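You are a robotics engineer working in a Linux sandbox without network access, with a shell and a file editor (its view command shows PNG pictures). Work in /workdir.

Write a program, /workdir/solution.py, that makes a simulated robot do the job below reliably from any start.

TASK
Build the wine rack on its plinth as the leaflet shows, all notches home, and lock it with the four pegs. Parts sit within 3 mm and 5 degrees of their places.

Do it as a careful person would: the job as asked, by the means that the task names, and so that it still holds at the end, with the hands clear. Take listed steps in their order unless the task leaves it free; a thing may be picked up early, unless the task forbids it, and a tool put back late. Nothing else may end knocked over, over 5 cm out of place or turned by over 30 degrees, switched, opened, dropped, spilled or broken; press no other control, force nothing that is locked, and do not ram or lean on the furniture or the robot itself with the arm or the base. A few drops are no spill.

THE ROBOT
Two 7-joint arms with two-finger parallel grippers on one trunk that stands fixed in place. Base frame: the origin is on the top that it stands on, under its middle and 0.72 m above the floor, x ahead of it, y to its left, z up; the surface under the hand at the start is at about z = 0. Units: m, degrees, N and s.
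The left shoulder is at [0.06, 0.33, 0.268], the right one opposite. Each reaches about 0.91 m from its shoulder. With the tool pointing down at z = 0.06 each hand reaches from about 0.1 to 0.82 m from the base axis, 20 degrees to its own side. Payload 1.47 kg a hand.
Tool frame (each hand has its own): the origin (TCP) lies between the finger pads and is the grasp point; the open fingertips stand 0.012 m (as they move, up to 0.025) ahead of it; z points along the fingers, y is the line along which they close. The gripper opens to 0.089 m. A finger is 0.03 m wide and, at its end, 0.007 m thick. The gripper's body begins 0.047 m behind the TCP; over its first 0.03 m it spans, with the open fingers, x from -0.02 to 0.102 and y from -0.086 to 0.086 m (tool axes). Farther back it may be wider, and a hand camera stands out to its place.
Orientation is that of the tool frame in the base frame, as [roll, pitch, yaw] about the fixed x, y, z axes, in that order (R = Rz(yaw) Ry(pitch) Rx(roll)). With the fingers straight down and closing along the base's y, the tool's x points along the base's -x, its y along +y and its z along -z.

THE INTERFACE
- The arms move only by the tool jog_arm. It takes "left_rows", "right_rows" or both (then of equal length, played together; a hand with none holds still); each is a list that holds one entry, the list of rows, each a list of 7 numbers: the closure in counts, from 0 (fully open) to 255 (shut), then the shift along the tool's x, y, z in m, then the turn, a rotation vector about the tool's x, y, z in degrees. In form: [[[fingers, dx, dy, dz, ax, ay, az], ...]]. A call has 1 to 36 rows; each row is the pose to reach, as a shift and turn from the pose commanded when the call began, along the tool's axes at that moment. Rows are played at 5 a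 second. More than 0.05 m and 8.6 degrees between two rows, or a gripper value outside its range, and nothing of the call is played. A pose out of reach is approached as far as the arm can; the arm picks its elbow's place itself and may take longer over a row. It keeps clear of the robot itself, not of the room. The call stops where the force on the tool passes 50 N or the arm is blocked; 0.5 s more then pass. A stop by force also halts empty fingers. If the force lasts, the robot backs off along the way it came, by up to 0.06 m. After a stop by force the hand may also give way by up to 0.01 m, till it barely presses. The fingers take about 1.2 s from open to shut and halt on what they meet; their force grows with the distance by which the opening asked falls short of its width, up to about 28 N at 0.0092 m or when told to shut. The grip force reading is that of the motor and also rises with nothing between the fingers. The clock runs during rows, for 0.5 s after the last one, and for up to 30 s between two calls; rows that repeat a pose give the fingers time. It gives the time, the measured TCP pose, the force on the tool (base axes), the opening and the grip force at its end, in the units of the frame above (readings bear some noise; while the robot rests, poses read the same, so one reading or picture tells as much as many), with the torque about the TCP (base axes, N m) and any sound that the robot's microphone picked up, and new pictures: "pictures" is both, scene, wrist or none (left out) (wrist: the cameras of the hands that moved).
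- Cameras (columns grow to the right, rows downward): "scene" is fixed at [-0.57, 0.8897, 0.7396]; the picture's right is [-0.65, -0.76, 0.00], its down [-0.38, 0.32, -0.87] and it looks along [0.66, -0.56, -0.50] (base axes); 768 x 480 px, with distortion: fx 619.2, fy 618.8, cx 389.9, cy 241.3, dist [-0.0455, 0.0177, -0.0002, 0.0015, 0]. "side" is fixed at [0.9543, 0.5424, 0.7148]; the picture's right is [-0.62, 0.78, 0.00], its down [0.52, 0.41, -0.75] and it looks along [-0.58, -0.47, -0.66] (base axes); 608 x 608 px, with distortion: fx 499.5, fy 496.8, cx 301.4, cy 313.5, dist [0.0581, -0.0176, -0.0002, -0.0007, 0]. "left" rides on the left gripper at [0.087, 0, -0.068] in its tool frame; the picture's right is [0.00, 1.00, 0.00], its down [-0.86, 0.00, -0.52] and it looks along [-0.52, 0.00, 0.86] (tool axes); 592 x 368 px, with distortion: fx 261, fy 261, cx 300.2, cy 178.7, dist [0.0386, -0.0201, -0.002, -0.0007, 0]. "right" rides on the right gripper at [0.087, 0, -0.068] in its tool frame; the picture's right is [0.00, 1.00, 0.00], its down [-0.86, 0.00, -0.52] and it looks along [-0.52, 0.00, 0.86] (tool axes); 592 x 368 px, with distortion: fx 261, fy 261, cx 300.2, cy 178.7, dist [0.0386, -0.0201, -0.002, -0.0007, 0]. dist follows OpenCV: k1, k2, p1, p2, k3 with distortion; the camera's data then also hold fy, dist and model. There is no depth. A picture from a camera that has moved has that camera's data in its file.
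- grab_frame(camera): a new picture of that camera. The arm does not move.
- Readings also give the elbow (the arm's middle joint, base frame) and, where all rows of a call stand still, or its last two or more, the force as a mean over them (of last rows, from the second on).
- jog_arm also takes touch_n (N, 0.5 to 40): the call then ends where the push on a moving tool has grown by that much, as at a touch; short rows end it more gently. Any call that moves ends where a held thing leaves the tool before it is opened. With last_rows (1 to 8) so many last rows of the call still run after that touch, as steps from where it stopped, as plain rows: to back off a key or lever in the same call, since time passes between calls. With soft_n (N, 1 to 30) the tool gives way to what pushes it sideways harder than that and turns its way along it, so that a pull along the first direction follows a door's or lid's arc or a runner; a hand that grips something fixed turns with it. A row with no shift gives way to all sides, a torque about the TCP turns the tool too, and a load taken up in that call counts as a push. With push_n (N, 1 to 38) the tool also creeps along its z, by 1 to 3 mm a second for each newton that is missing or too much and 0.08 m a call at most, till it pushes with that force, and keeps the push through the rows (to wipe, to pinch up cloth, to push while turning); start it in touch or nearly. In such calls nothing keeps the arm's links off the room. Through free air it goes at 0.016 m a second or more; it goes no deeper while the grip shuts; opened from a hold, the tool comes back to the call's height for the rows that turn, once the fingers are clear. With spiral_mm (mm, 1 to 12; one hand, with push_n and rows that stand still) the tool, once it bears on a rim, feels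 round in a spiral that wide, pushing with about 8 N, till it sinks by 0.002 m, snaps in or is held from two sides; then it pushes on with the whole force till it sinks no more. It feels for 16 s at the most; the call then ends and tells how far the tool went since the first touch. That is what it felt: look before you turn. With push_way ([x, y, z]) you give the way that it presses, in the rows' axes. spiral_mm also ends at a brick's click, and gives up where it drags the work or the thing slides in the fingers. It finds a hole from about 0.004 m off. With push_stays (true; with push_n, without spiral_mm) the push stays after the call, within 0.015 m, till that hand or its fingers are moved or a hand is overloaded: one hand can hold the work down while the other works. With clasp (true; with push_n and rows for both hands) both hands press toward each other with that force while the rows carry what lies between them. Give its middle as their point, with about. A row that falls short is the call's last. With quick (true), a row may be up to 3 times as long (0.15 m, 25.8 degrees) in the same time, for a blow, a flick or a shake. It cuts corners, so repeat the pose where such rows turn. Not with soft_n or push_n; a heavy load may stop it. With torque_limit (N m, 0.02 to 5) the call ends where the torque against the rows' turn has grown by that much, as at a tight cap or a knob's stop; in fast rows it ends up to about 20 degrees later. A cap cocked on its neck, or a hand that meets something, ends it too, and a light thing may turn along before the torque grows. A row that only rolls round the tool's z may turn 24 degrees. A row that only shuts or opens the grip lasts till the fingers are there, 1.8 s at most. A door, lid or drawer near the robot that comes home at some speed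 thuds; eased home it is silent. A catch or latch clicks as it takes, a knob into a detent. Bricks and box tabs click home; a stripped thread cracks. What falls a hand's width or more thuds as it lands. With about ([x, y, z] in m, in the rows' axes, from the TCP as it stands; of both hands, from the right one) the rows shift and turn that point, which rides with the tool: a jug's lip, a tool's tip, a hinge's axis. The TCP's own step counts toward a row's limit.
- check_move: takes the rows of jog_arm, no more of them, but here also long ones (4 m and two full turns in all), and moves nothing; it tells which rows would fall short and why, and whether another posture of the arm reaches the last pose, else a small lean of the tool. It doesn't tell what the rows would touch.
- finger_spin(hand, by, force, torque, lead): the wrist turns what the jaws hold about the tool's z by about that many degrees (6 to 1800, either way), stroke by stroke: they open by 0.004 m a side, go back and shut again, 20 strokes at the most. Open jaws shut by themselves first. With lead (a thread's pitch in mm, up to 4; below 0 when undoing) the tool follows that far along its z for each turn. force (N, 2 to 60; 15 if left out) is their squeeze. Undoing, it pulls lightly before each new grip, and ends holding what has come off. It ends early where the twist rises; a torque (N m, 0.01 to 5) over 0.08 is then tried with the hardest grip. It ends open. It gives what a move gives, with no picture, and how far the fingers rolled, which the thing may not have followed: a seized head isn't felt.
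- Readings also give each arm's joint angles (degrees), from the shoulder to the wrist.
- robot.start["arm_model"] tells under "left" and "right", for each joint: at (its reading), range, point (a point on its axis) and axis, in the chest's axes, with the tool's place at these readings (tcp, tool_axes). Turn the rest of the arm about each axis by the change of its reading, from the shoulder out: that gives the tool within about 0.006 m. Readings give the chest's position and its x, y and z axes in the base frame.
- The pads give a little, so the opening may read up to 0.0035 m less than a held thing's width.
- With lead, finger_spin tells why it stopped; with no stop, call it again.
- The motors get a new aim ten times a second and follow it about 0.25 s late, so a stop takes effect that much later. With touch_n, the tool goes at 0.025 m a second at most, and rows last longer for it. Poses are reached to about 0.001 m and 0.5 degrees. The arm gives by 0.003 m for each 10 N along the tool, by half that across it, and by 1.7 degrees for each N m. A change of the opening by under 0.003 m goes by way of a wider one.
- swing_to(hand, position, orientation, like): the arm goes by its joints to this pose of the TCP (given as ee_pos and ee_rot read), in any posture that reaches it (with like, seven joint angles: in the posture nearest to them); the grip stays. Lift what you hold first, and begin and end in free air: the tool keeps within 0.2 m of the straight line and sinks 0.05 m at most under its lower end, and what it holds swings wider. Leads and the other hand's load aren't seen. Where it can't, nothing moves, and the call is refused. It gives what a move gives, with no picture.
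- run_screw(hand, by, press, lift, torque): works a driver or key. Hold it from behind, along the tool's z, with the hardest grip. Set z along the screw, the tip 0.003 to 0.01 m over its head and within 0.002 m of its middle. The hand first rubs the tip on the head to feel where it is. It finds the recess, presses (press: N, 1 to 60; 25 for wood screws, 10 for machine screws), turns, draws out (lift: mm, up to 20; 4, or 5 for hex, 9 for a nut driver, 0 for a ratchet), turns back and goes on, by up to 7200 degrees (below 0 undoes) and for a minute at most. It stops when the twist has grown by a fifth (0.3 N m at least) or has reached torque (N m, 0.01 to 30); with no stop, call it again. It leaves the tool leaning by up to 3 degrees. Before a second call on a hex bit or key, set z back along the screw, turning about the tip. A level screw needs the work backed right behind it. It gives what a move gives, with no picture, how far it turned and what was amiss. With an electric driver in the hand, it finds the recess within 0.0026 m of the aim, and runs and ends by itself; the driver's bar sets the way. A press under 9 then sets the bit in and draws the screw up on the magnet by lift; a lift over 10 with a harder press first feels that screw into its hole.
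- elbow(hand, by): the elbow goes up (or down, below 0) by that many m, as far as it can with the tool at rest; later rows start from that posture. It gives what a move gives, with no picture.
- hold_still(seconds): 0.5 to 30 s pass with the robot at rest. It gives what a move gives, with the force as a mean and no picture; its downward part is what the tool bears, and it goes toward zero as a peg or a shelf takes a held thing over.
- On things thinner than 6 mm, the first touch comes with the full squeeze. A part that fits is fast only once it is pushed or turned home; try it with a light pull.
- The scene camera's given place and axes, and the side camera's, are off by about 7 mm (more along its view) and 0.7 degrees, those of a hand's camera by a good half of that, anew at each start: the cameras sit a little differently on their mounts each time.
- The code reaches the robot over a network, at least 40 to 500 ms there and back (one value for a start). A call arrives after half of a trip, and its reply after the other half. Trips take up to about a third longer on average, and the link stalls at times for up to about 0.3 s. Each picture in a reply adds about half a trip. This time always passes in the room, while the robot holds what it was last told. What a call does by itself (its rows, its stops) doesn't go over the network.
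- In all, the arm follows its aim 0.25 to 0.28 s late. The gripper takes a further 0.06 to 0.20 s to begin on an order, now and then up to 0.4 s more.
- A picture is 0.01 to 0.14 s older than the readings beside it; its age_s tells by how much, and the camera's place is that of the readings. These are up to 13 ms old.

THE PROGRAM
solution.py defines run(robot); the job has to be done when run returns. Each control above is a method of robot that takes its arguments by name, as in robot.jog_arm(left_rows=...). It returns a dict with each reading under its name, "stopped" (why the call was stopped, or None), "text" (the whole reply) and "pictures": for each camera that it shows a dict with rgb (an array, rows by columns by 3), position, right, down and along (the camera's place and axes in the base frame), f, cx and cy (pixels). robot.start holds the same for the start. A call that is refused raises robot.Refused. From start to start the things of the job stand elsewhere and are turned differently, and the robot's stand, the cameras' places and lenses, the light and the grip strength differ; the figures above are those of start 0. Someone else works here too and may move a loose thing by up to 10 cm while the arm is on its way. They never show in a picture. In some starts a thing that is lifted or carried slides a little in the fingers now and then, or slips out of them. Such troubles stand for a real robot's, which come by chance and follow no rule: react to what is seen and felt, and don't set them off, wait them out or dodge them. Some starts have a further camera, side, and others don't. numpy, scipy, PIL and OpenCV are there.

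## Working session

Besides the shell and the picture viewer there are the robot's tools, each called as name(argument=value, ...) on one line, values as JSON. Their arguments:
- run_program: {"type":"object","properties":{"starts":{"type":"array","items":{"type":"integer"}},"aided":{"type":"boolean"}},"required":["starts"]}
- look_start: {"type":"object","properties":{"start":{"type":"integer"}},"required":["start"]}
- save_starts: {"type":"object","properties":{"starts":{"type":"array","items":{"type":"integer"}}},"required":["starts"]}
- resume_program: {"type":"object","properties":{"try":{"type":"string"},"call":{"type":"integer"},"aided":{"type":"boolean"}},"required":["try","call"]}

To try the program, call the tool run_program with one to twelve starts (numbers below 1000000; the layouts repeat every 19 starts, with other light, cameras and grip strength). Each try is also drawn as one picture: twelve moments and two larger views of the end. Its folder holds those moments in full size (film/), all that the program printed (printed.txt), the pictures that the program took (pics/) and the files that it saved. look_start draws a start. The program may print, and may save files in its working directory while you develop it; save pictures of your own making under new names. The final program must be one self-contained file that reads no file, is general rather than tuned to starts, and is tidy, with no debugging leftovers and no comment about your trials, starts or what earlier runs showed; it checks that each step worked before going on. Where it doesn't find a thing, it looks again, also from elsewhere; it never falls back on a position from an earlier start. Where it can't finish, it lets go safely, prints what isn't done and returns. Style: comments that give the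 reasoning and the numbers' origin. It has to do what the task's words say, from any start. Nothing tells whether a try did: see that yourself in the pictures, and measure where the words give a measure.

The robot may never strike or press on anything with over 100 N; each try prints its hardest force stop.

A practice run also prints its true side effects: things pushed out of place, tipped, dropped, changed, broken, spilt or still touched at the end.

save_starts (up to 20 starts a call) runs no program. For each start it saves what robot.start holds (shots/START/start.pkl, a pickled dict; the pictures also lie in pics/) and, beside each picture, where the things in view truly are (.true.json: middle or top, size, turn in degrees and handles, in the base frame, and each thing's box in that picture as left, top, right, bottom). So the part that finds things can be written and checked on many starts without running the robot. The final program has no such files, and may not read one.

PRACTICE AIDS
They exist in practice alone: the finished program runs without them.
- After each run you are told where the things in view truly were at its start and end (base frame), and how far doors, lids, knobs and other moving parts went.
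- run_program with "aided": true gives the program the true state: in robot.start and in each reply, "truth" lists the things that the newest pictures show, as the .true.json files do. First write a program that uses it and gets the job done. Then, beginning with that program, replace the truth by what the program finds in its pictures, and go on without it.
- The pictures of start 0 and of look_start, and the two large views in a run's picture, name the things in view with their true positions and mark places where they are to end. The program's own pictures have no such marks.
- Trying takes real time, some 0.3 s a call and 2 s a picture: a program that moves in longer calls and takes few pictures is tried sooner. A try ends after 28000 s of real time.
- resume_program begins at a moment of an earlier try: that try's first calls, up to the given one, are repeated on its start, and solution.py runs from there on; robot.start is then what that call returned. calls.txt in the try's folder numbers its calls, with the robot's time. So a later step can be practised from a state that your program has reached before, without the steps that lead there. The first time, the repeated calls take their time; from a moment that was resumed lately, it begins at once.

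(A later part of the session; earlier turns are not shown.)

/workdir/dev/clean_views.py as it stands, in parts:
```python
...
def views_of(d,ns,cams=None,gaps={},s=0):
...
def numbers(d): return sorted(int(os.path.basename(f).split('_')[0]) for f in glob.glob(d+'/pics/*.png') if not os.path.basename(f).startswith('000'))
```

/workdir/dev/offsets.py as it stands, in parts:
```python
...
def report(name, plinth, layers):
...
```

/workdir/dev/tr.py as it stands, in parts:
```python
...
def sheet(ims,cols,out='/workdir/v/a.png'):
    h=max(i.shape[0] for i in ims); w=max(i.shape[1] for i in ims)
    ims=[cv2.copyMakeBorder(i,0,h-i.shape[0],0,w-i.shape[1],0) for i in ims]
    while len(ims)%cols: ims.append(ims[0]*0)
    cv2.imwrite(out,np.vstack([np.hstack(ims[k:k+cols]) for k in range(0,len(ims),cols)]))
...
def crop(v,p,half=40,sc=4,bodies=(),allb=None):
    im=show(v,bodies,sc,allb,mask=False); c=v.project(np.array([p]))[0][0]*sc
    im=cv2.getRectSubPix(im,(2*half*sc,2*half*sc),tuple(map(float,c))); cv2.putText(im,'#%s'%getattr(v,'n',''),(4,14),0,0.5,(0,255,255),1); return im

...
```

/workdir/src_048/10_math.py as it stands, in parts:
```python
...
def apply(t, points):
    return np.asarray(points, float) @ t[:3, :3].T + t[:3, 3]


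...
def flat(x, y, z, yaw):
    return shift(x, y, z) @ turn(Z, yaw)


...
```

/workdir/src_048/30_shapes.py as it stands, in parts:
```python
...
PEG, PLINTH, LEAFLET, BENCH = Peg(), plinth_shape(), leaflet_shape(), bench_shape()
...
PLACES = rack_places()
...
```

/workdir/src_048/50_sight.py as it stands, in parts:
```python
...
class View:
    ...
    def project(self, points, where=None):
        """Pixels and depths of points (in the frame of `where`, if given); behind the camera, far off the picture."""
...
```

View /workdir/runs/048_start138/film.png

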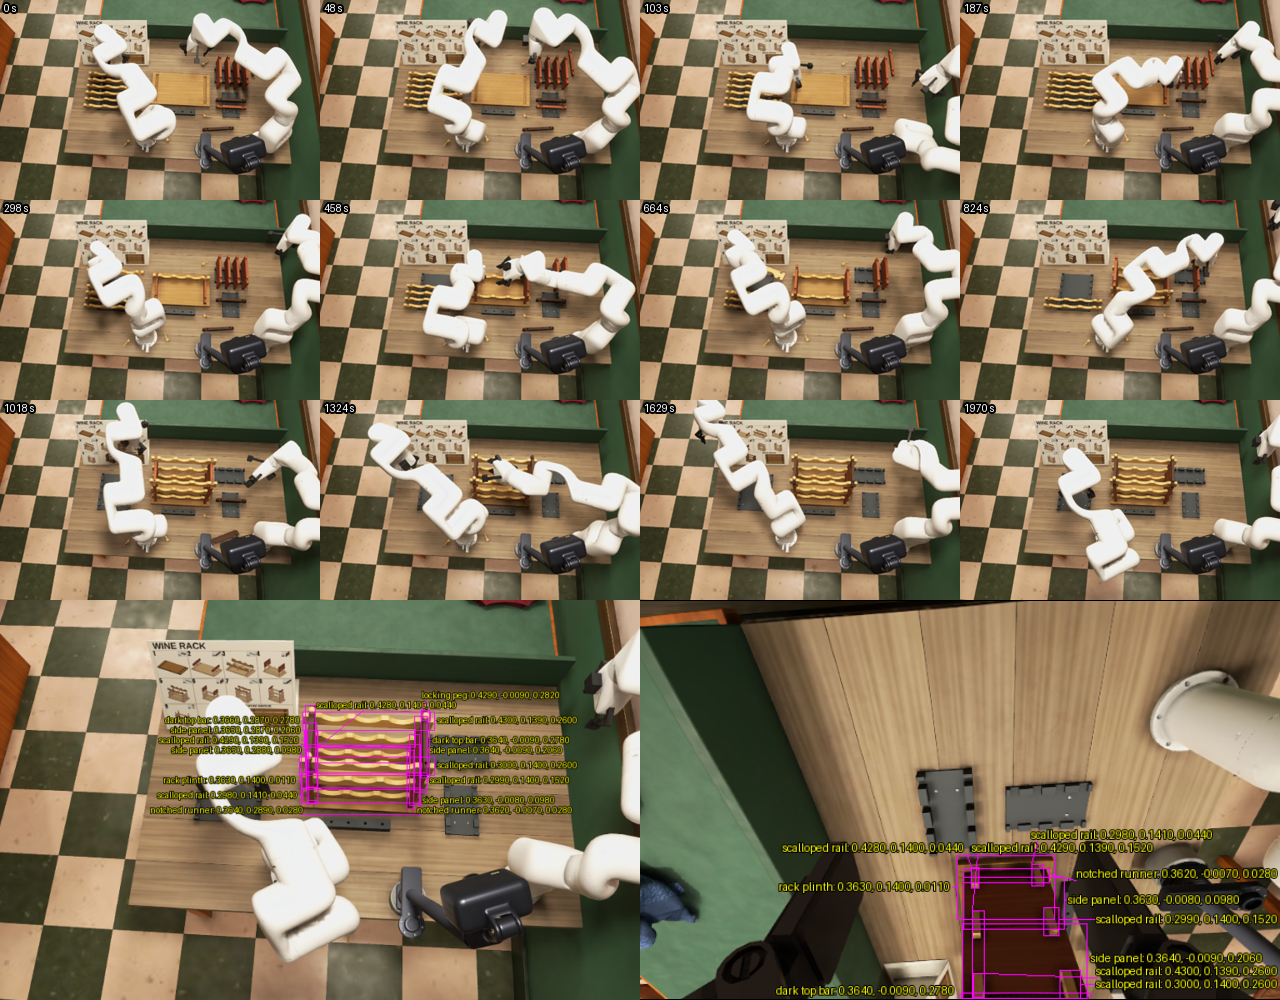

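```bash
cd /workdir/dev; cat > off48.py <<'E'
from offsets import report
D={131:((513,-281),[(649,-340,377,-223),(539,-221,488,-341),(649,-339,377,-222),(488,-340,539,-221),(377,-222,649,-339),(487,-341,539,-221),(649,-340,377,-223)]),
132:((443,-165),[(588,-135,298,-195),(429,-101,456,-229),(588,-135,298,-196),(429,-102,456,-229),(587,-135,298,-196),(429,-102,456,-229),(297,-195,587,-135)]),
133:((380,-30),[(380,-178,379,118),(314,-29,445,-29),(380,-177,379,119),(314,-29,444,-29),(379,119,381,-177),(315,-29,445,-28),(381,-177,379,119)]),
134:((415,192),[(558,156,271,228),(398,129,431,255),(271,228,558,155),(398,128,431,254),(558,155,271,228),(431,254,399,129),(272,228,558,155)]),
135:((488,-180),[(622,-118,353,-242),(460,-121,515,-239),(621,-117,353,-242),(514,-238,460,-120),(621,-117,353,-242),(460,-121,515,-239),(353,-242,622,-118)]),
136:((468,179),[(611,219,327,138),(451,241,487,116),(612,219,327,137),(451,240,488,116),(327,137,611,220),(451,241,487,116),(327,137,611,220)]),
137:((464,-48),[(594,-117,333,22),(432,-105,494,9),(333,22,594,-117),(433,-105,494,10),(333,23,594,-117),(494,10,433,-105),(333,22,594,-118)]),
138:((363,140),[(364,289,362,-7),(428,140,298,141),(363,-8,365,288),(429,139,299,140),(364,-9,365,287),(300,140,430,139),(366,287,364,-9)]),
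139:((536,134),[(389,121,684,147),(531,199,542,70),(389,121,684,148),(531,200,542,70),(389,122,684,148),(542,70,531,199),(390,121,684,148)]),
140:((510,142),[(515,-7,504,289),(574,144,444,139),(515,-6,504,289),(445,139,575,144),(505,289,514,-7),(445,139,575,144),(505,289,514,-6)]),
141:((544,135),[(549,-13,538,283),(478,132,608,137),(549,-14,538,282),(608,136,478,132),(538,282,550,-14),(609,136,479,132),(549,-13,538,282)]),
142:((321,162),[(307,15,334,310),(256,168,386,156),(334,310,308,15),(256,168,385,156),(307,15,334,310),(386,157,256,169),(308,16,334,310)])}
for k,v in D.items(): report(k,*v)
E
python3 off48.py; cat clean_views.py | head -40; cat cal46.py; python3 -c "
import cv2; print(cv2.imread('/workdir/runs/048_start131/film/11_1216s.png').shape)"
```

```text
131 (-0.2,+0.5) (-0.5,-0.2) (+0.2,-0.5) (-0.3,-0.7) (+0.2,-0.5) (+0.0,+0.0) (-0.2,+0.5) top 0.5 worst part 1.0
132 (+0.0,+0.0) (+0.5,-0.1) (+0.1,+0.5) (+0.6,+0.4) (+0.6,+0.4) (+0.6,+0.4) (+1.0,-0.2) top 1.0 worst part 1.1
133 (+0.0,+0.5) (+1.0,+0.5) (+1.0,+0.5) (+1.0,+1.0) (+1.0,-0.0) (+1.5,-0.0) (+1.0,-0.0) top 1.0 worst part 1.8
134 (+0.5,+0.1) (+0.5,+0.1) (+0.4,+0.6) (+0.2,+1.1) (+0.4,+0.6) (-0.1,+0.5) (-0.1,+0.5) top 0.5 worst part 1.5
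135 (+0.5,-0.2) (+0.5,-0.2) (+0.7,-0.9) (+0.5,-1.3) (+0.7,-0.9) (+0.5,-0.2) (+0.5,-0.2) top 0.5 worst part 1.8
136 (-0.8,+0.8) (-0.8,+0.8) (-1.2,+1.4) (-1.2,+1.4) (-0.8,+0.8) (-0.8,+0.8) (-0.8,+0.8) top 1.1 worst part 2.2
137 (+0.7,-0.2) (+0.9,+0.5) (+0.7,-0.2) (+0.7,-0.2) (+0.9,-0.6) (+0.7,-0.2) (+0.4,+0.2) top 0.5 worst part 1.5
138 (-1.0,-0.0) (-0.5,-0.0) (-0.0,+1.0) (+0.5,+1.0) (+1.0,+1.5) (+0.5,+2.0) (+1.0,+2.0) top 2.2 worst part 2.2
139 (+0.5,-0.0) (+0.5,+0.5) (+0.5,+0.5) (+0.6,+1.0) (+0.6,+1.0) (+0.5,+0.5) (+1.0,+0.4) top 1.1 worst part 1.4
140 (-1.0,+0.5) (-0.5,+1.0) (-0.5,+0.5) (-0.5,+0.0) (-1.0,+0.5) (-0.5,+0.0) (-0.5,+0.5) top 0.7 worst part 1.9
141 (+0.0,+0.5) (-0.5,+1.0) (-1.0,+0.5) (-1.0,+1.0) (-1.0,+0.0) (-1.0,+0.0) (-0.5,+0.5) top 0.7 worst part 1.7
142 (+0.5,+0.5) (+0.0,+0.0) (+0.5,+0.0) (-0.0,+0.5) (+0.5,+0.5) (+1.0,+0.1) (+1.0,+0.1) top 1.0 worst part 1.5
"""Views from the pictures of a clean run (no dev dumps): the tool's pose follows from the camera's."""
from tr import *
def views_of(d,ns,cams=None,gaps={},s=0):
    st=pickle.load(open(f'/workdir/shots/{s%19}/start.pkl','rb')); m=mover(s)
    cams=cams or {h:Camera() for h in HANDS}; out=[]
    for n in ns:
        f=[f for f in glob.glob(f'{d}/pics/{n:03d}_*.png')][0]; h=f.split('_')[-1][:-4]
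        p=json.load(open(f[:-3]+'json')); p['rgb']=cv2.imread(f)[...,::-1].copy()
        P=lambda p:pose(p['position'],np.array([p[k] for k in('right','down','along')]).T)
        mount=inverse(m.tool(h))@P(st['pictures'][h])
        cams[h].known=True
        v=View(p,cams[h],P(p)@inverse(mount),gaps.get(n,OPEN),m.trunk); v.hand=h; v.n=n; v.rgb=p['rgb']; out.append(v)
    return cams,out
def numbers(d): return sorted(int(os.path.basename(f).split('_')[0]) for f in glob.glob(d+'/pics/*.png') if not os.path.basename(f).startswith('000'))
from clean_views import *
def calibrate(run,s):
    d=f'/workdir/runs/{run}_start{s}'; N=numbers(d)
    # survey pictures = up to the first pair of the same hand two calls apart after >=24 pictures
    pl=[b for b in lay(s) if b.shape is PLINTH][0].pose; T=tools(d,s)[:60]
    last=max(i for i,t in enumerate(T[:45]) for e in (-1,1) for c in [apply(pl,(e*0.12,0,PLINTH_TOP))] if abs(np.linalg.norm(t[3][:3,3]-c)-0.21)<0.004 and unit(c-t[3][:3,3])@t[3][:3,2]>0.98)
    print(last+1,end=' '); cams,S=views_of(d,N[:last+1],s=s)
    for h in HANDS: cams[h].learn_table([v for v in S[:10] if v.hand==h])
    B=lay(s); w=mover(s,Builder); w.cameras=cams; w.bodies=B; w.bench=[b for b in B if b.shape is BENCH][0]
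    P0=w.plinth.pose
    c=upright_candidates(PLINTH,S,w.bench.pose,[],3)[0][0]; c=min((c,c@turn(Z,180)),key=lambda t:apart(t,P0)[1]); w.plinth.pose=c
    fit({w.plinth:(w.plinth.pose,FLAT)},S,B,9,True)
    mv=w.plinth.pose@inverse(P0)
    for _ in range(2): r=w.settle(S)
    print(s,[desc(cams[h].error) for h in HANDS],desc(w.plinth.pose),desc(mv),'%.2f'%r[w.plinth].share,'%.2f'%np.mean([r[b].share for b in B if b.shape in LAYERS]),flush=True)
    pickle.dump((cams,[(b.shape.name,b.pose) for b in B]),open(f'/tmp/c{s}.pkl','wb'))
def world(s,pegs=False):
    cams,L=pickle.load(open(f'/tmp/c{s}.pkl','rb')); B=[Body(SHAPES[n],T) for n,T in L if SHAPES[n] not in PARTS]
    w=mover(s,Builder); w.cameras=cams; w.bodies=B; w.bench=[b for b in B if b.shape is BENCH][0]
    for p in PLACES:
        if pegs or p.shape is not PEG:
            b=Body(p.shape,w.plinth.pose@p.slot); B.append(b); w.build_in(b,p.number,p.slot)
    return w
def tools(d,s):
    st=pickle.load(open(f'/workdir/shots/{s%19}/start.pkl','rb')); m=mover(s); out=[]
    P=lambda p:pose(p['position'],np.array([p[k] for k in('right','down','along')]).T)
    for n in numbers(d):
        f=glob.glob(f'{d}/pics/{n:03d}_*.json')[0]; h=f.split('_')[-1][:-5]; c=P(json.load(open(f)))
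        out.append((n,h,c@inverse(inverse(m.tool(h))@P(st['pictures'][h])),c))
    return out
if __name__=='__main__':
    for s in map(int,sys.argv[2:]): calibrate(sys.argv[1],s)
(400, 640, 3)
```

```bash
cd /workdir/dev; cat > pegs48.py <<'E'
from clean_views import *
import sys
run=sys.argv[1]; P=eval(sys.argv[2])
ims=[]
for s,(x,y,yaw) in P.items():
    d=f'/workdir/runs/{run}_start{s}'; T=flat(x/1000,y/1000,0,yaw)
    cams,vs=views_of(d,numbers(d)[-3:],s=s)
    heads=np.array([apply(T@p.slot,0.005*Z) for p in PLACES if p.shape is PEG])
    row=[]
    for h in heads:
        ok=[v for v in vs if (lambda q:20<q[0]<570 and 15<q[1]<230)(v.project(h[None])[0][0])] or vs
        v=min(ok,key=lambda v:np.linalg.norm(v.eye-h))
        im=crop(v,h,20,4); cv2.putText(im,str(s),(4,154),0,0.5,(255,255,255),1); row.append(im)
    ims.append(np.hstack(row+[np.zeros((160,20,3),np.uint8)]))
sheet(ims,2)
E
python3 pegs48.py 048 "{131:(513,-281,157),132:(443,-165,-168),133:(380,-30,-90),134:(415,192,-14),135:(488,-180,-155),136:(468,179,-164),137:(464,-48,-28),139:(536,134,-175),140:(510,142,92),141:(544,135,92),142:(321,162,-95)}"
```

```text
(no output)
```

View /workdir/v/a.png

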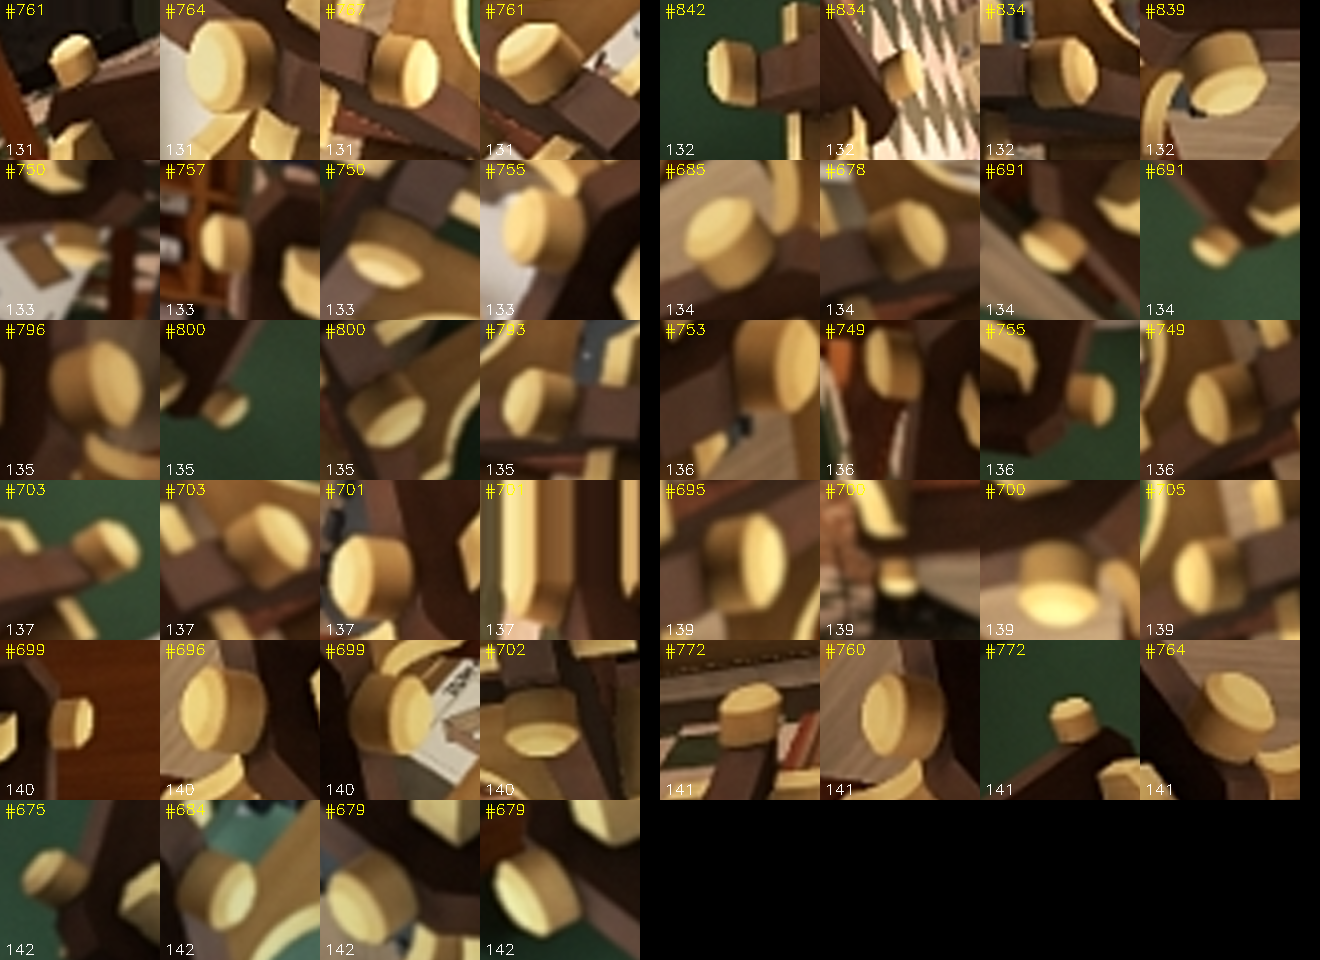

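```bash
cd /workdir; sed -n 1,440p solution.py
```

```text
"""Builds the wine rack on its plinth as the leaflet shows, and locks it with the four pegs.

The hands' cameras first survey the bench. Known shapes are found in the pictures by their colour and then fitted by
their edges, which also corrects the cameras' mounts. Then, part by part in the leaflet's order, a grip and a free way
are planned, the part is taken, measured in the hand together with its seat, lowered home by feel and looked at again.
Whatever is not where it should be counts as lost, and is sought before anything else is done. Last, the rack's top is
measured against the plinth and slid back over it, should the play in the joints have added up.

Each class builds on the one before: Mover (arms), Watcher (pictures), Searcher (lost things), Planner (grips and
places), Worker (taking and putting) and Builder (the job).
"""

import collections
import contextlib
import functools
import itertools
import math

import cv2
import numpy as np
from scipy.linalg import block_diag
from scipy.spatial import KDTree
from scipy.spatial.transform import Rotation

X, Y, Z = np.eye(3)
HANDS = ("left", "right")


# ---------------------------------------------------------------- poses
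# A pose is a 4 x 4 matrix; lengths are in metres, angles in degrees unless a name says otherwise.

def pose(position=(0, 0, 0), rotation=np.eye(3)):
    t = np.eye(4)
    t[:3, :3], t[:3, 3] = rotation, position
    return t


def shift(x=0.0, y=0.0, z=0.0):
    return pose((x, y, z))


def turn(axis, degrees):
    return pose(rotation=cv2.Rodrigues(np.asarray(axis, float) * math.radians(degrees))[0])


def twist(v):
    """The pose for a small motion: v holds a shift and a rotation vector in radians."""
    return pose(v[:3], cv2.Rodrigues(np.array(v[3:], float))[0])


def untwist(t):
    return np.r_[t[:3, 3], Rotation.from_matrix(t[:3, :3]).as_rotvec()]


def inverse(t):
    return pose(-t[:3, :3].T @ t[:3, 3], t[:3, :3].T)


def apply(t, points):
    return np.asarray(points, float) @ t[:3, :3].T + t[:3, 3]


def apply_all(poses, points):
    poses = np.asarray(poses)
    return points @ poses[:, :3, :3].transpose(0, 2, 1) + poses[:, None, :3, 3]


def unit(v):
    return v / np.maximum(np.linalg.norm(v, axis=-1, keepdims=True), 1e-12)


def sind(degrees):
    return math.sin(math.radians(degrees))


def cosd(degrees):
    return math.cos(math.radians(degrees))


def flat(x, y, z, yaw):
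    return shift(x, y, z) @ turn(Z, yaw)


def yaw_of(t):
    return math.degrees(math.atan2(t[1, 0], t[0, 0]))


def wrap(degrees, period=360.0):
    return (degrees + period / 2) % period - period / 2


def apart(a, b):
    """Distance and angle between two poses."""
    v = untwist(inverse(a) @ b)
    return np.linalg.norm(v[:3]), math.degrees(np.linalg.norm(v[3:]))


def blend(a, b, share):
    return a @ twist(untwist(inverse(a) @ b) * share)


def other(hand):
    return HANDS[1 - HANDS.index(hand)]


DOWN = pose(rotation=np.diag([1.0, -1.0, -1.0]))  # fingers straight down, hand camera toward +x


# ---------------------------------------------------------------- kinematics

def spin(axis, radians):
    """Rotation matrices about one axis for an array of angles."""
    k = np.cross(np.eye(3), axis)
    a = np.asarray(radians)[..., None, None]
    return np.eye(3) + np.sin(a) * k + (1 - np.cos(a)) * (k @ k)


class Arm:
    """One arm's geometry, taken from arm_model and turned back to all joints at zero (stretched upward).

    The robot's own solver lets the elbow drift on long turns, so postures are chosen here, always with
    the elbow in the upright plane through the shoulder (third joint at zero)."""

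    def __init__(self, model, chest):
        self.limits = np.array(model["range"], float)
        t, axes, points = chest, [], []
        for at, point, axis in zip(model["at"], model["point"], model["axis"]):
            axes.append(np.round(t[:3, :3] @ axis))  # at zero each axis lies along one of the base's
            points.append(apply(t, point))
            t = t @ shift(*point) @ turn(unit(np.array(axis)), -at) @ inverse(shift(*point))
        self.axes, self.points = np.array(axes), np.array(points)
        self.tool = pose(apply(t, model["tcp"]), np.round(t[:3, :3] @ np.array(model["tool_axes"]).T))
        self.shoulder = self.points[1]
        self.upper, self.fore = self.points[3] - self.points[1], self.points[5] - self.points[3]
        self.offset, _, self.length = self.tool[:3, 3] - self.points[5]

    def links(self, q):
        """For postures (n, 7): how each link has moved from its place at zero, (n, 7, 4, 4)."""
        q = np.radians(np.atleast_2d(q))
        out, t = np.zeros((len(q), 7, 4, 4)), np.eye(4)
        for j in range(7):
            step = np.tile(np.eye(4), (len(q), 1, 1))
            step[:, :3, :3] = spin(self.axes[j], q[:, j])
            step[:, :3, 3] = self.points[j] - step[:, :3, :3] @ self.points[j]
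            out[:, j] = t = t @ step
        return out

    def forward(self, q):
        return self.links(q)[:, 6] @ self.tool

    def _reach(self, wrist):
        """First, second and fourth joint (radians) for wrist centres, and the cosine of the elbow's bend."""
        d = wrist - self.shoulder
        a, b = np.linalg.norm(self.upper), np.linalg.norm(self.fore)
        lean_a, lean_b = math.atan2(self.upper[0], self.upper[2]), math.atan2(self.fore[0], self.fore[2])
        cosine = ((d ** 2).sum(-1) - a * a - b * b) / (2 * a * b)
        bend = np.arccos(np.clip(cosine, -1, 1))
        lift = np.arctan2(np.hypot(d[..., 0], d[..., 1]), d[..., 2])
        lift = lift - np.arctan2(b * np.sin(bend), a + b * np.cos(bend))
        return np.arctan2(d[..., 1], d[..., 0]), lift - lean_a, bend + lean_a - lean_b, cosine

    def postures(self, tool):
        """All postures for a tool pose that keep clear of joint ends and singular places.

        The wrist centre lies on a circle round the tool's axis; it is right where the forearm lies in
        the plane of that axis and the centre, which a scan round the circle finds."""
        r, z = tool[:3, :3], tool[:3, 2]

        def solve(angle):
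            out = np.cos(angle)[:, None] * r[:, 0] + np.sin(angle)[:, None] * r[:, 1]
            q1, q2, q4, cosine = self._reach(tool[:3, 3] - self.length * z - self.offset * out)
            forearm = np.c_[np.sin(q2 + q4) * np.cos(q1), np.sin(q2 + q4) * np.sin(q1), np.cos(q2 + q4)]
            across = np.cos(angle)[:, None] * r[:, 1] - np.sin(angle)[:, None] * r[:, 0]
            return (forearm * across).sum(1), q1, q2, q4, cosine, forearm, out, across

        angle = np.linspace(-np.pi, np.pi, 121) + 1e-4
        miss = solve(angle)[0]
        i = np.flatnonzero(miss[:-1] * miss[1:] < 0)
        angle = angle[i] + (angle[1] - angle[0]) * miss[i] / (miss[i] - miss[i + 1])
        miss, q1, q2, q4, cosine, forearm, out, across = solve(angle)
        level = np.c_[-np.sin(q1), np.cos(q1), 0 * q1]
        q5 = np.arctan2((np.cross(level, across) * forearm).sum(1), (level * across).sum(1))
        q6 = np.arctan2(-(forearm * out).sum(1), forearm @ z)
        q7 = math.atan2(self.tool[1, 0], self.tool[0, 0]) + angle
        q = np.degrees(np.c_[q1, q2, 0 * q1, q4, q5, q6, -q7]) * self.axes.sum(1)
        q[:, 6] = wrap(q[:, 6])
        good = (cosine < 0.965) & (cosine > -1) & (abs(miss) < 0.01)  # the elbow is bent by 15 degrees or more
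        # Where the wrist passes through straight, swing_to may end with the elbow anywhere; so it bends one way only.
        good &= (q[:, 5] > 15) & (q[:, 5] < 150) & (abs(q[:, 4]) < 130)
        good &= ((q > self.limits[:, 0] + 6) & (q < self.limits[:, 1] - 6)).all(1)
        return q[good]

    def posture(self, tool, near=None):
        """The posture nearest to another, else the one with the least rolled forearm; None out of reach."""
        found = self.postures(tool)
        if not len(found):
            return None
        return found[np.argmin(abs(found[:, 4]) if near is None else abs(found - near).sum(1))]


# ---------------------------------------------------------------- the things
# All sizes were measured in rectified close-ups from the hand cameras. A wooden part has x along it, y across
# its thickness and z up, with the origin in the middle of its lower side.

THICK = 0.014
NOTCH_WIDTH, NOTCH_DEPTH = 0.0146, 0.0105
RAIL_SPAN, SIDE_SPAN = 0.148, 0.065  # from the middle to the notches, on a rail and on the short parts
PLINTH_TOP, GROOVE_FLOOR = 0.021, 0.013
HOLDER_FLOOR = 0.006
PEG_SHAFT, PEG_HEAD, PEG_RADIUS = 0.040, 0.014, 0.009
LEAFLET_UP = np.array([0, 0.5, 0.866])
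BENCH_HALF = np.array([0.65, 0.39])


def line_marks(a, b, face, other_face, step):
    """Marks along a straight edge: rows of point, direction and the normals of the two faces that meet there."""
    a, b = np.array(a, float), np.array(b, float)
    count = max(2, round(np.linalg.norm(b - a) / step))
    return [np.r_[a + (b - a) * (i + 0.7) / (count + 0.4), unit(b - a), face, other_face] for i in range(count)]


def prism_marks(outline, y0, y1, step):
    """Marks on the edges of an outline in x and z (counter-clockwise) that is drawn out from y0 to y1."""
    corners = np.array([(x, 0.0, z) for x, z in outline])
    normals = np.cross(Y, unit(np.roll(corners, -1, 0) - corners))
    marks = []
    for a, b, normal, before in zip(corners, np.roll(corners, -1, 0), normals, np.roll(normals, 1, 0)):
        marks += line_marks(a + y0 * Y, b + y0 * Y, normal, -Y, step)
        marks += line_marks(a + y1 * Y, b + y1 * Y, normal, Y, step)
        if normal @ before < 0.9:  # a real corner, not a facet of a curve
            marks += line_marks(a + y0 * Y, a + y1 * Y, normal, before, min(step, (y1 - y0) / 3))
    return marks


def box_marks(box, step):
    x0, x1, y0, y1, z0, z1 = box
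    return prism_marks([(x0, z0), (x1, z0), (x1, z1), (x0, z1)], y0, y1, step)


def hole_marks(x, y, z, radius=0.004):
    outward = [np.array([math.cos(a), math.sin(a), 0]) for a in np.arange(8) * np.pi / 4]
    return [np.r_[np.array([x, y, z]) + radius * d, np.cross(Z, d), Z, -d] for d in outward]


class Shape:
    """A kind of thing: its colour, marks on its edges for the cameras, and boxes that fill it."""

    def __init__(self, name, colour, marks, boxes):
        self.name, self.colour, self.marks = name, colour, np.array(marks)
        self.boxes = np.array(boxes, float).reshape(-1, 3, 2)
        self.low, self.high = self.boxes[..., 0].min(0), self.boxes[..., 1].max(0)
        self.middle, self.bounds = (self.low + self.high) / 2, np.c_[self.low, self.high]

    def marks_from(self, eye):
        """The marks at which one of the two faces is turned toward an eye."""
        facing = ((eye - self.marks[:, :3])[:, None] * self.marks[:, 6:].reshape(-1, 2, 3)).sum(2)
        return self.marks[(facing > 0).any(1)]

    def distance(self, points):
        """Distance of points in the shape's own frame from it, below zero inside."""
        over = np.maximum(self.boxes[..., 0] - points[..., None, :], points[..., None, :] - self.boxes[..., 1])
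        return (np.linalg.norm(np.maximum(over, 0), axis=-1) + np.minimum(over.max(-1), 0)).min(-1)

    def telling(self):
        """The part with only those marks that tell its top from its bottom."""
        flipped = self.marks[:, :6] * (1, 1, -1, 1, 1, -1) + self.high[2] * np.eye(6)[2]
        near = np.linalg.norm(self.marks[:, None, :3] - flipped[:, :3], axis=-1) < 0.005
        alike = abs(self.marks[:, 3:6] @ flipped[:, 3:].T) > 0.9
        return Shape(self.name, self.colour, self.marks[~(near & alike).any(1)], self.boxes)

    def balls(self):
        """Balls (x, y, z, radius) that stand for the part while it is carried."""
        xs = np.linspace(self.low[0] + 0.006, self.high[0] - 0.006, round(self.high[0] / 0.009))
        zs = np.linspace(0.006, self.high[2] - 0.006, round(self.high[2] / 0.02) + 1)
        points = np.array([(x, 0, z) for x in xs for z in zs])
        points = points[self.distance(points) < 0]
        return np.c_[points, np.full(len(points), THICK / 2)]


class Peg(Shape):
    """Round about z, with the origin under the head and the tip toward -z."""

    OUTLINE = np.array([(0, -0.0395), (0.0024, -0.0395), (0.0036, -0.030), (0.0036, 0), (PEG_RADIUS, 0),
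                        (PEG_RADIUS, 0.0115), (0.0065, PEG_HEAD), (0, PEG_HEAD)])  # radius and height

    def __init__(self):
        head = [(-x, x, -y, y, 0, z) for x, y, z in ((0.0084, 0.0032, 0.0115), (0.0032, 0.0084, 0.0115),
                                                     (0.0063, 0.0063, 0.0115), (0.0046, 0.0046, PEG_HEAD))]
        super().__init__("peg", "yellow", [], [(-0.0025, 0.0025, -0.0025, 0.0025, -PEG_SHAFT, 0)] + head)

    def marks_from(self, eye):
        """A round thing's outline moves with the eye: two lines along shaft and head, and stretches of the rims."""
        toward = unit(eye * (1, 1, 0))
        side, marks = np.cross(Z, toward), []
        if np.linalg.norm(eye[:2]) > 0.3 * abs(eye[2]):  # seen end on, the lines shrink to nothing
            for ((r0, z0), (r1, z1)), s in itertools.product(self.OUTLINE[[[1, 2], [2, 3], [4, 5]]], (side, -side)):
                marks += line_marks(r0 * s + z0 * Z, r1 * s + z1 * Z, toward, unit(s - 0.5 * toward), 0.003)
        normals = unit(np.diff(self.OUTLINE, axis=0)[:, ::-1] * (1, -1))
        for i in (1, 4, 5, 6):
            for angle in np.linspace(0, 2 * np.pi, 8 if i == 1 else 18, endpoint=False):
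                section = np.array([toward * math.cos(angle) + side * math.sin(angle), Z])
                point, faces = self.OUTLINE[i] @ section, normals[i - 1:i + 1] @ section
                if np.prod(faces @ (eye - point)) < 0:  # one face shows and the other does not
                    marks.append(np.r_[point, np.cross(Z, section[0]), faces.ravel()])
        return np.reshape(marks, (-1, 12))

    def balls(self):
        return np.array([(0, 0, 0.007, 0.009)] + [(0, 0, z, 0.0037) for z in np.linspace(-0.036, -0.004, 6)])


def wooden_part(name, colour, half, height, span, below, above, bevel=False, scallops=(), holes=False):
    """A board of the kit, from its half length and height and what is cut into it."""
    a, b = span - NOTCH_WIDTH / 2, span + NOTCH_WIDTH / 2
    lower = [(a, 0), (a, NOTCH_DEPTH), (b, NOTCH_DEPTH), (b, 0)] if below else []
    upper = [(b, height), (b, height - NOTCH_DEPTH), (a, height - NOTCH_DEPTH), (a, height)] if above else []
    end = [(half, 0), (half, height - 0.010), (half - 0.0118, height)] if bevel else [(half, 0), (half, height)]
    right = lower + end + upper
    radius, rim = 0.0408, 0.0353  # a scallop is 70.6 mm wide and 20.3 mm deep
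    arcs = [(c + x, height - 0.0203 + radius - math.sqrt(radius ** 2 - x * x))
            for c in scallops for x in np.linspace(rim, -rim, 7)]
    marks = prism_marks(right + arcs + [(-x, z) for x, z in right[::-1]], -THICK / 2, THICK / 2, 0.008)
    web = (NOTCH_DEPTH * below, height - NOTCH_DEPTH * above)
    pieces = [(-a, a, 0, height - 0.020 * bool(scallops))]
    for s in (-1, 1):
        pieces += [(*sorted((s * a, s * b)), *web), (*sorted((s * b, s * half)), 0, height - 0.005 * bevel)]
        if scallops:
            pieces += [(*sorted((s * x0, s * x1)), 0, z) for x0, x1, z in
                       ((0.0353, 0.0538, height), (0.025, 0.064, 0.032), (0.1244, a, height), (0.114, a, 0.032))]
        if holes:
            marks += hole_marks(s * span, 0, web[1])
    return Shape(name, colour, marks, [(x0, x1, -THICK / 2, THICK / 2, z0, z1) for x0, x1, z0, z1 in pieces])


def plinth_shape():
    """x runs along the rails. The grooves are 15 x 181 mm."""
    marks = box_marks((-0.178, 0.178, -0.104, 0.104, 0, PLINTH_TOP), 0.012)
    boxes = [(-0.178, 0.178, -0.104, 0.104, 0, GROOVE_FLOOR), (-0.1404, 0.1404, -0.104, 0.104, 0, PLINTH_TOP)]
    for s in (-1, 1):
        boxes += [(*sorted((s * 0.1556, s * 0.178)), -0.104, 0.104, 0, PLINTH_TOP),
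                  (-0.178, 0.178, *sorted((s * 0.0906, s * 0.104)), 0, PLINTH_TOP)]
        for t in (-1, 1):
            x, y = s * RAIL_SPAN, t * 0.0906
            marks += line_marks((x - 0.0076, y, PLINTH_TOP), (x + 0.0076, y, PLINTH_TOP), Z, -t * Y, 0.005)
    return Shape("plinth", "yellow", marks, boxes)


def leaflet_shape():
    """A 423 x 305 mm board that leans back (toward +y) at 60 degrees from its lower edge, on a foot."""
    up = LEAFLET_UP
    face, half, top = np.cross(X, up), 0.2115 * X, 0.305 * up
    marks = line_marks(-half, half, face, -up, 0.02) + line_marks(top - half, top + half, face, up, 0.02)
    marks += line_marks(half, top + half, face, X, 0.02) + line_marks(-half, top - half, face, -X, 0.02)
    boxes = [(-0.212, 0.212, z * 0.577, 0.192 - 0.13 * z, z, z + 0.0102) for z in np.arange(26) * 0.0102]
    return Shape("leaflet", "white", marks, boxes)


def bench_shape():
    """The table (1.30 x 0.78 m) with the wall and its moulding at its +x end and the 0.15 m partition on its +y side.

    Behind the partition there is another table, whose things are lower than it."""
    marks = line_marks((-0.65, -0.391, 0), (0.65, -0.391, 0), Z, -Y, 0.04)
    marks += line_marks((-0.65, 0.391, 0), (0.65, 0.391, 0), Z, Y, 0.04)
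    marks += line_marks((-0.65, -0.391, 0), (-0.65, 0.391, 0), Z, -X, 0.04)
    marks += line_marks((0.65, -0.391, 0), (0.65, 0.391, 0), Z, X, 0.04)
    return Shape("bench", "table", marks, [(-0.65, 0.65, -0.391, 0.391, -0.2, 0), (-0.65, 0.66, 0.391, 0.41, 0, 0.15),
                                           (0.70, 1.0, -2, 2, -0.2, 2), (0.675, 1.0, -2, 2, 0.22, 0.34),
                                           (-0.65, 0.66, 0.41, 1.0, -0.2, 0.0)])


def holder_shape(name, slots, pitch, lug_at, lug_top):
    """A plate with two rows of lugs (16 mm wide, at y = +-lug_at) between which parts stand."""
    half, side = (slots - 1) * pitch / 2 + 0.016, lug_at + 0.008
    boxes = [(-half, half, -side, side, 0, HOLDER_FLOOR)]
    walls = [-half] + [(i - (slots - 1) / 2) * pitch + s * 0.0082 for i in range(slots) for s in (-1, 1)] + [half]
    boxes += [(x0, x1, y - 0.008, y + 0.008, HOLDER_FLOOR, lug_top)
              for x0, x1 in zip(walls[::2], walls[1::2]) for y in (-lug_at, lug_at)]
    marks = box_marks(boxes[0], 0.015) + [m for b in boxes[1:] for m in box_marks(b, 0.02) if m[2] > lug_top - 1e-6]
    return Shape(name, "grey", marks, boxes)


RUNNER = wooden_part("runner", "red", 0.090, 0.030, SIDE_SPAN, False, True)
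PANEL = wooden_part("side panel", "red", 0.090, 0.106, SIDE_SPAN, True, True)
BAR = wooden_part("top bar", "brown", 0.090, 0.034, SIDE_SPAN, True, False, bevel=True, holes=True)
RAIL = wooden_part("rail", "yellow", 0.172, 0.044, RAIL_SPAN, True, True, scallops=(0.0891, 0, -0.0891), holes=True)
PEG, PLINTH, LEAFLET, BENCH = Peg(), plinth_shape(), leaflet_shape(), bench_shape()
BLOCK = Shape("peg block", "grey", box_marks((-0.1, 0.1, -0.014, 0.014, 0, 0.032), 0.012),
              [(-0.1, 0.1, -0.014, 0.014, 0, 0.032)])
HOLDERS = (holder_shape("rail holder", 6, 0.042, 0.092, 0.017), holder_shape("bar holder", 4, 0.042, 0.042, 0.014),
           holder_shape("panel holder", 4, 0.052, 0.042, 0.028))
LAYERS = (RUNNER, RAIL, PANEL, RAIL, PANEL, RAIL, BAR)  # steps 2 to 8 of the leaflet, two parts each
PARTS = (RUNNER, RAIL, PANEL, BAR, PEG)

# `slot` is a part's pose in the plinth's frame. It first meets its seat `entry` above that and is let go at `release`.
Place = collections.namedtuple("Place", "number layer shape slot entry release")


def rack_places():
    """All places in the leaflet's order. Each joint takes up the depth of two notches."""
    places, z = [], GROOVE_FLOOR
    for layer, shape in enumerate(LAYERS):
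        slots = [flat(0, s * SIDE_SPAN, z, 0) if shape is RAIL else flat(s * RAIL_SPAN, 0, z, 90) for s in (-1, 1)]
        places += [(layer, shape, slot, 2 * NOTCH_DEPTH if layer else PLINTH_TOP - z, 0.0) for slot in slots]
        z += shape.high[2] - 2 * NOTCH_DEPTH
    # A peg is let go 16 mm short of home, when it is through the bar and the pads are still clear of that.
    places += [(len(LAYERS), PEG, slot @ shift(s * SIDE_SPAN, 0, BAR.high[2]), PEG_SHAFT, 0.016)
               for slot in slots for s in (-1, 1)]
    return [Place(number, *place) for number, place in enumerate(places)]


PLACES = rack_places()


class Body:
    """One thing in the room. Once it is built in, it has the plinth as its base and moves with that."""

    def __init__(self, shape, where, base=None):
        self.shape, self.base, self.pose = shape, base, where

    @property
    def pose(self):
        return self.on_base if self.base is None else self.base.pose @ self.on_base

    @pose.setter
    def pose(self, where):
        self.on_base = where if self.base is None else inverse(self.base.pose) @ where

    @property
    def middle(self):
        return apply(self.pose, self.shape.middle)

    def distance(self, points):
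        return self.shape.distance(apply(inverse(self.pose), points))

    def __str__(self):
        return "%s at (%.3f, %.3f, %.3f)" % (self.shape.name, *self.middle)
```

```bash
cd /workdir; sed -n 440,1420p solution.py | grep -n '#\|"""' | cut -c1-150
```

```text
2:# ---------------------------------------------------------------- the robot's own shape, as balls (x, y, z, radius)
5:# The camera mast between the arms: foot, bracket and the pole that leans backward.
13:    """How far the fingertips stand ahead of the TCP: each swings on a 55 mm link, upright at an 18 mm gap."""
22:    """Pads (7 mm thick), their backs (13 mm) and the knuckles, in the tool's frame."""
48:    """Balls on the links at zero, and the link of each. The joint housings bulge to one side by up to 0.13 m.
50:    The rows are for the right arm. The left one is its mirror image, as the way of its first axis shows."""
66:    """A shoulder and the column under it, with its flange and the plugs behind it."""
74:    """Least gap of each set of balls (n, m, 3) from fixed balls."""
80:    """A step did not work; the text says what was seen or felt."""
84:    """An arm did not get to where it was to go; all else is as it was."""
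88:    """Moves the arms through a room of known bodies without touching them."""
90:    ROOM = 0.022  # kept free on the way: the balls' fit, the bodies' places and the arm's lag are each good to 7 mm
99:        # The robot itself stops a hand about 27 mm short of either column. Only an arm's own links may come nearer.
103:        self.held = {h: None for h in HANDS}  # (body, its pose in the tool's frame)
104:        self.bodies, self.lost = [], []  # a lost thing keeps the pose where it was last known
105:        self.shunned = []  # (hand, posture) that were planned for and did not work out
108:    # ---- readings
124:        """Keeps a call's readings, and breaks off the step if they show that a load is gone."""
138:        """Sees to it that a posture which leads to trouble is not planned for again."""
145:    # ---- clearance
148:        """Centres (n, m, 3) and radii of an arm's balls, with the hand and its load; and how many are the arm's."""
165:        """The least gap of each set of balls (n, m, 3) from the bodies that are in neither hand; 40 mm at most."""
181:        """For each posture the least gap to the bodies, the robot's fixed parts and, with `idle`, the other arm."""
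185:        if load:  # it gets 15 mm more room underneath, since it may slide down in the fingers
191:        for own in np.flatnonzero(link <= 1):  # the hand and its load against the arm's own shoulder and upper arm
194:        if idle:  # 8 mm more, since the robot refuses a way that its own check finds too near
198:    # ---- ways by the joints
202:        """Postures from a to b, about 20 mm apart at the hand."""
207:        """Postures by which to get from one to another with straight joint moves, or None.
209:        The direct way is tried first, then ever wider detours."""
215:        floors = [min(self.ROOM, end - 0.002) for end in ends]  # a tight end may be left, but not made tighter
220:                fading = 1 - np.minimum(np.arange(len(way)) / 5, 1)  # the full room is due 0.1 m from either end
239:        """Sets of postures over the way between two others: none, then raised ones, drawn-in ones and random ones.
241:        In this order a load stays as low as it can, and over the bench, which matters should it fall."""
259:        """The shortest chain from node 0 to node 1 over links that are not known to be blocked."""
277:        """Takes an arm to a drawn-in or raised posture that is well clear of some balls, on its own side if it can."""
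280:        # With the upper arm upright, the first and third joint would share an axis and the robot could trade them.
287:        shoulder = (self.arm_balls[hand][1] < 2).sum()  # this can only turn, so it is judged apart from the rest
291:        for rest in rests[np.sort(np.unique(rests[:, 0], return_index=True)[1])][:6]:  # the best for each heading
298:        """A route to a posture, with the other arm taken off it, off the postures `then` and off the balls `sight`."""
307:        swept = swept[np.unique(np.round(swept / 0.025), axis=0, return_index=True)[1]]  # one ball to a 25 mm cell
317:        """Takes an arm to a posture. If the other arm `yields`, it makes way for that and the postures in `then`."""
321:            if way is None:  # this arm may be what hems the other in, or be in a corner itself
332:        """A hand that is close to things first leaves them in a straight line: along the fingers, or a load upward."""
352:        """One straight joint move, in hops. From afar the robot's solver may miss the posture that is asked for and
353:        take another, the more so the straighter the wrist is. A hop of a few degrees that it refuses is jogged."""
361:        if short and bulge < 0.12 and arc[:, 2].min() > arc[[0, -1], 2].min() - 0.03:  # well inside swing_to's bounds
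378:    # ---- straight moves of the tool
381:        """Postures that follow tool poses without a jump, or None."""
391:        """Plays changes of the tool's pose (twists from where the call begins). Returns why it ended early, or None."""
397:        """Moves the tool straight by a change of pose in its own axes, `pace` metres to a row."""
402:        count = min(36 - rest, math.ceil(rows))  # a call takes 36 rows, of up to 8.6 degrees each
406:        """The same, to a pose. Counting from the measured pose takes out the arm's own lasting error."""
410:        """The same, by a shift in the base's axes."""
414:        """Nears a pose in stages, from the direction `away`.
417:        of what the one before has shown, which comes to the mean of them all."""
428:# ---------------------------------------------------------------- pictures
430:# Each material as a chain of (log R/G, log G/B, log G), from lit to shaded, less the same three for the table top.
431:# Taken against the table, they hold for any colour cast and exposure.
448:    """For each material, how likely each cell of the tone space is to show it, given the table's tone.
450:    In a bright picture the channels run into white one by one: sharply in some cameras, in a bend in others."""
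464:# Brightness and two differences of hue. These count double at an edge, since shadows make none.
469:    r, g, b = np.moveaxis(np.log(rgb.astype(np.float32) + 6), -1, 0)  # 6 counts tame the grain in the dark
474:    """The image's values at pixel positions of any array shape."""
487:    """What is learnt about a hand's camera: its given place on the hand, how far it is off that, the table's tone."""
494:        """The tool's reading is noisier than the camera's, so their relation is averaged over all pictures."""
499:        """The table's tone is the commonest one near that of pale wood under warm light."""
513:    """A picture from a hand's camera, with how far it sees past the robot's own parts (`free`, in steps of DEPTH)."""
529:            if depth[i] > balls[i, 3] and pixels[i, 0] > -1e4:  # toward the picture's edge a ball shows as an ellipse
542:        """Whether the robot leaves the sight free at some pixels, up to a depth."""
556:        """Pixels and depths of points (in the frame of `where`, if given); behind the camera, far off the picture."""
561:        r2 = np.minimum(x * x + y * y, 2.2)  # the lens model holds no farther than the picture's corners
569:        """Clears the mask where boxes show, or only what of them is above a height."""
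584:        """How likely the given pixels, or all, are to show a material."""
595:        """The same, weighted toward the bright top faces, which alone lie at one height in all pictures."""
603:# ---------------------------------------------------------------- fitting shapes to the edges in pictures
606:    """At what share of the way from an eye to each point (n, 3) each box (m, 3, 2) is met, as (m, n); 1 if it isn't.
608:    Eye and points may also be given once for each box."""
619:    """What a view would show of some bodies: how high the surface is at each pixel, and whether it has a colour."""
621:    pixels = np.indices(np.array(size[::-1]) // 2).reshape(2, -1).T[:, None, ::-1] * 2 + 0.5  # half size will do
637:    """Which points on a body the view shows: inside its mask and behind nothing."""
643:        line = np.vstack([view.eye, ends + 0.002 * unit(view.eye - ends)])  # stops short of the body's own skin
655:    """The edges of one body that one view should show, and what the picture shows across them."""
662:        keep = ~((facing > 0) & (facing < 0.12)).any(1)  # the two edges of a face seen that flat blur into one
668:        # The face that counts is the one in sight, or of two the upper one, which is the brighter.
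675:        """Looks `reach` pixels to both sides of each mark and keeps the three best edges there."""
696:        # How each mark moves along its normal with a twist of the body that leads it, and with one of the camera.
704:        """How far each mark should move after a motion of body and camera, and how sure that is."""
711:    """How far a pose may be off, in mm and degrees about its own axes, as weights for a fit."""
716:    """Weights that were meant in another frame, for a body that has the pose `relation` in that frame."""
722:# The share of a body's marks that found an edge, their number, and the share among those that fix its least sure axis.
727:    """Moves bodies, and with `cameras` the cameras' mounts too, till their edges lie on those in the views.
731:    it is fitted `alone`. Returns a Match for each body."""
770:# ---------------------------------------------------------------- finding things from scratch
773:    """Level slices through a box of the room, on which the pictures are laid and averaged.
775:    What really lies at a slice's height falls on the same place in all pictures; all else is smeared."""
784:        """The mean of the images at a height. The value for what is `unseen` counts as much as `doubt` pictures."""
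799:    """Pairs of points just inside and outside a thing's rim as seen from above, at the height of its top there."""
800:    if shape is LEAFLET:  # its rim is that of the slanted board
821:    """The likeliest poses of an upright thing on the bench, best first, with their scores (1 would be perfect)."""
828:    raised = 0.003 * (shape in LAYERS)  # a part stands on the table or 6 mm higher, in a holder
856:    """The likeliest poses of a part that may stand, lean or lie anyhow, best first, with their scores.
859:    against it where one shows another colour. Random poses are then jogged toward the points that speak for it."""
868:    # One picture alone says little: the colour that it shows may be anywhere along the ray, even on the floor.
872:    for body in known:  # nothing can be inside another thing
894:    for number in range(90):  # ever fewer poses take ever smaller steps, in the ways that the shape leaves unsure
908:            taken = np.vstack([taken, apply_all([where, where @ turn(Z, 180)], probes)])  # both ends are alike
914:    """The rectangle that holds the most table top and the least green or floor, turned so that green lies where
915:    the partition and the wall are."""
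923:        sums = cv2.blur(cv2.warpAffine(top - 3 * green, turned, (size, size)), (131, 79))  # half the floor is pale
937:    """The likeliest poses of pegs, best first, with their scores.
939:    They may lie, lean or stand on either end, so a head is sought first, as a yellow ball, and then the shaft's way."""
942:    # A yellow thing, or the leaflet's drawing of one, misleads from any height; others hide only what is lower.
967:        merit = (total / count).mean(1) - 20 * np.maximum(-0.002 - shafts[:, -1, 2], 0)  # no tip under the table
971:                standing = (ways[:, 2] < -0.99) * (body.shape is BLOCK)  # in a hole of the block, with its shaft unseen
980:# ---------------------------------------------------------------- looking about
```

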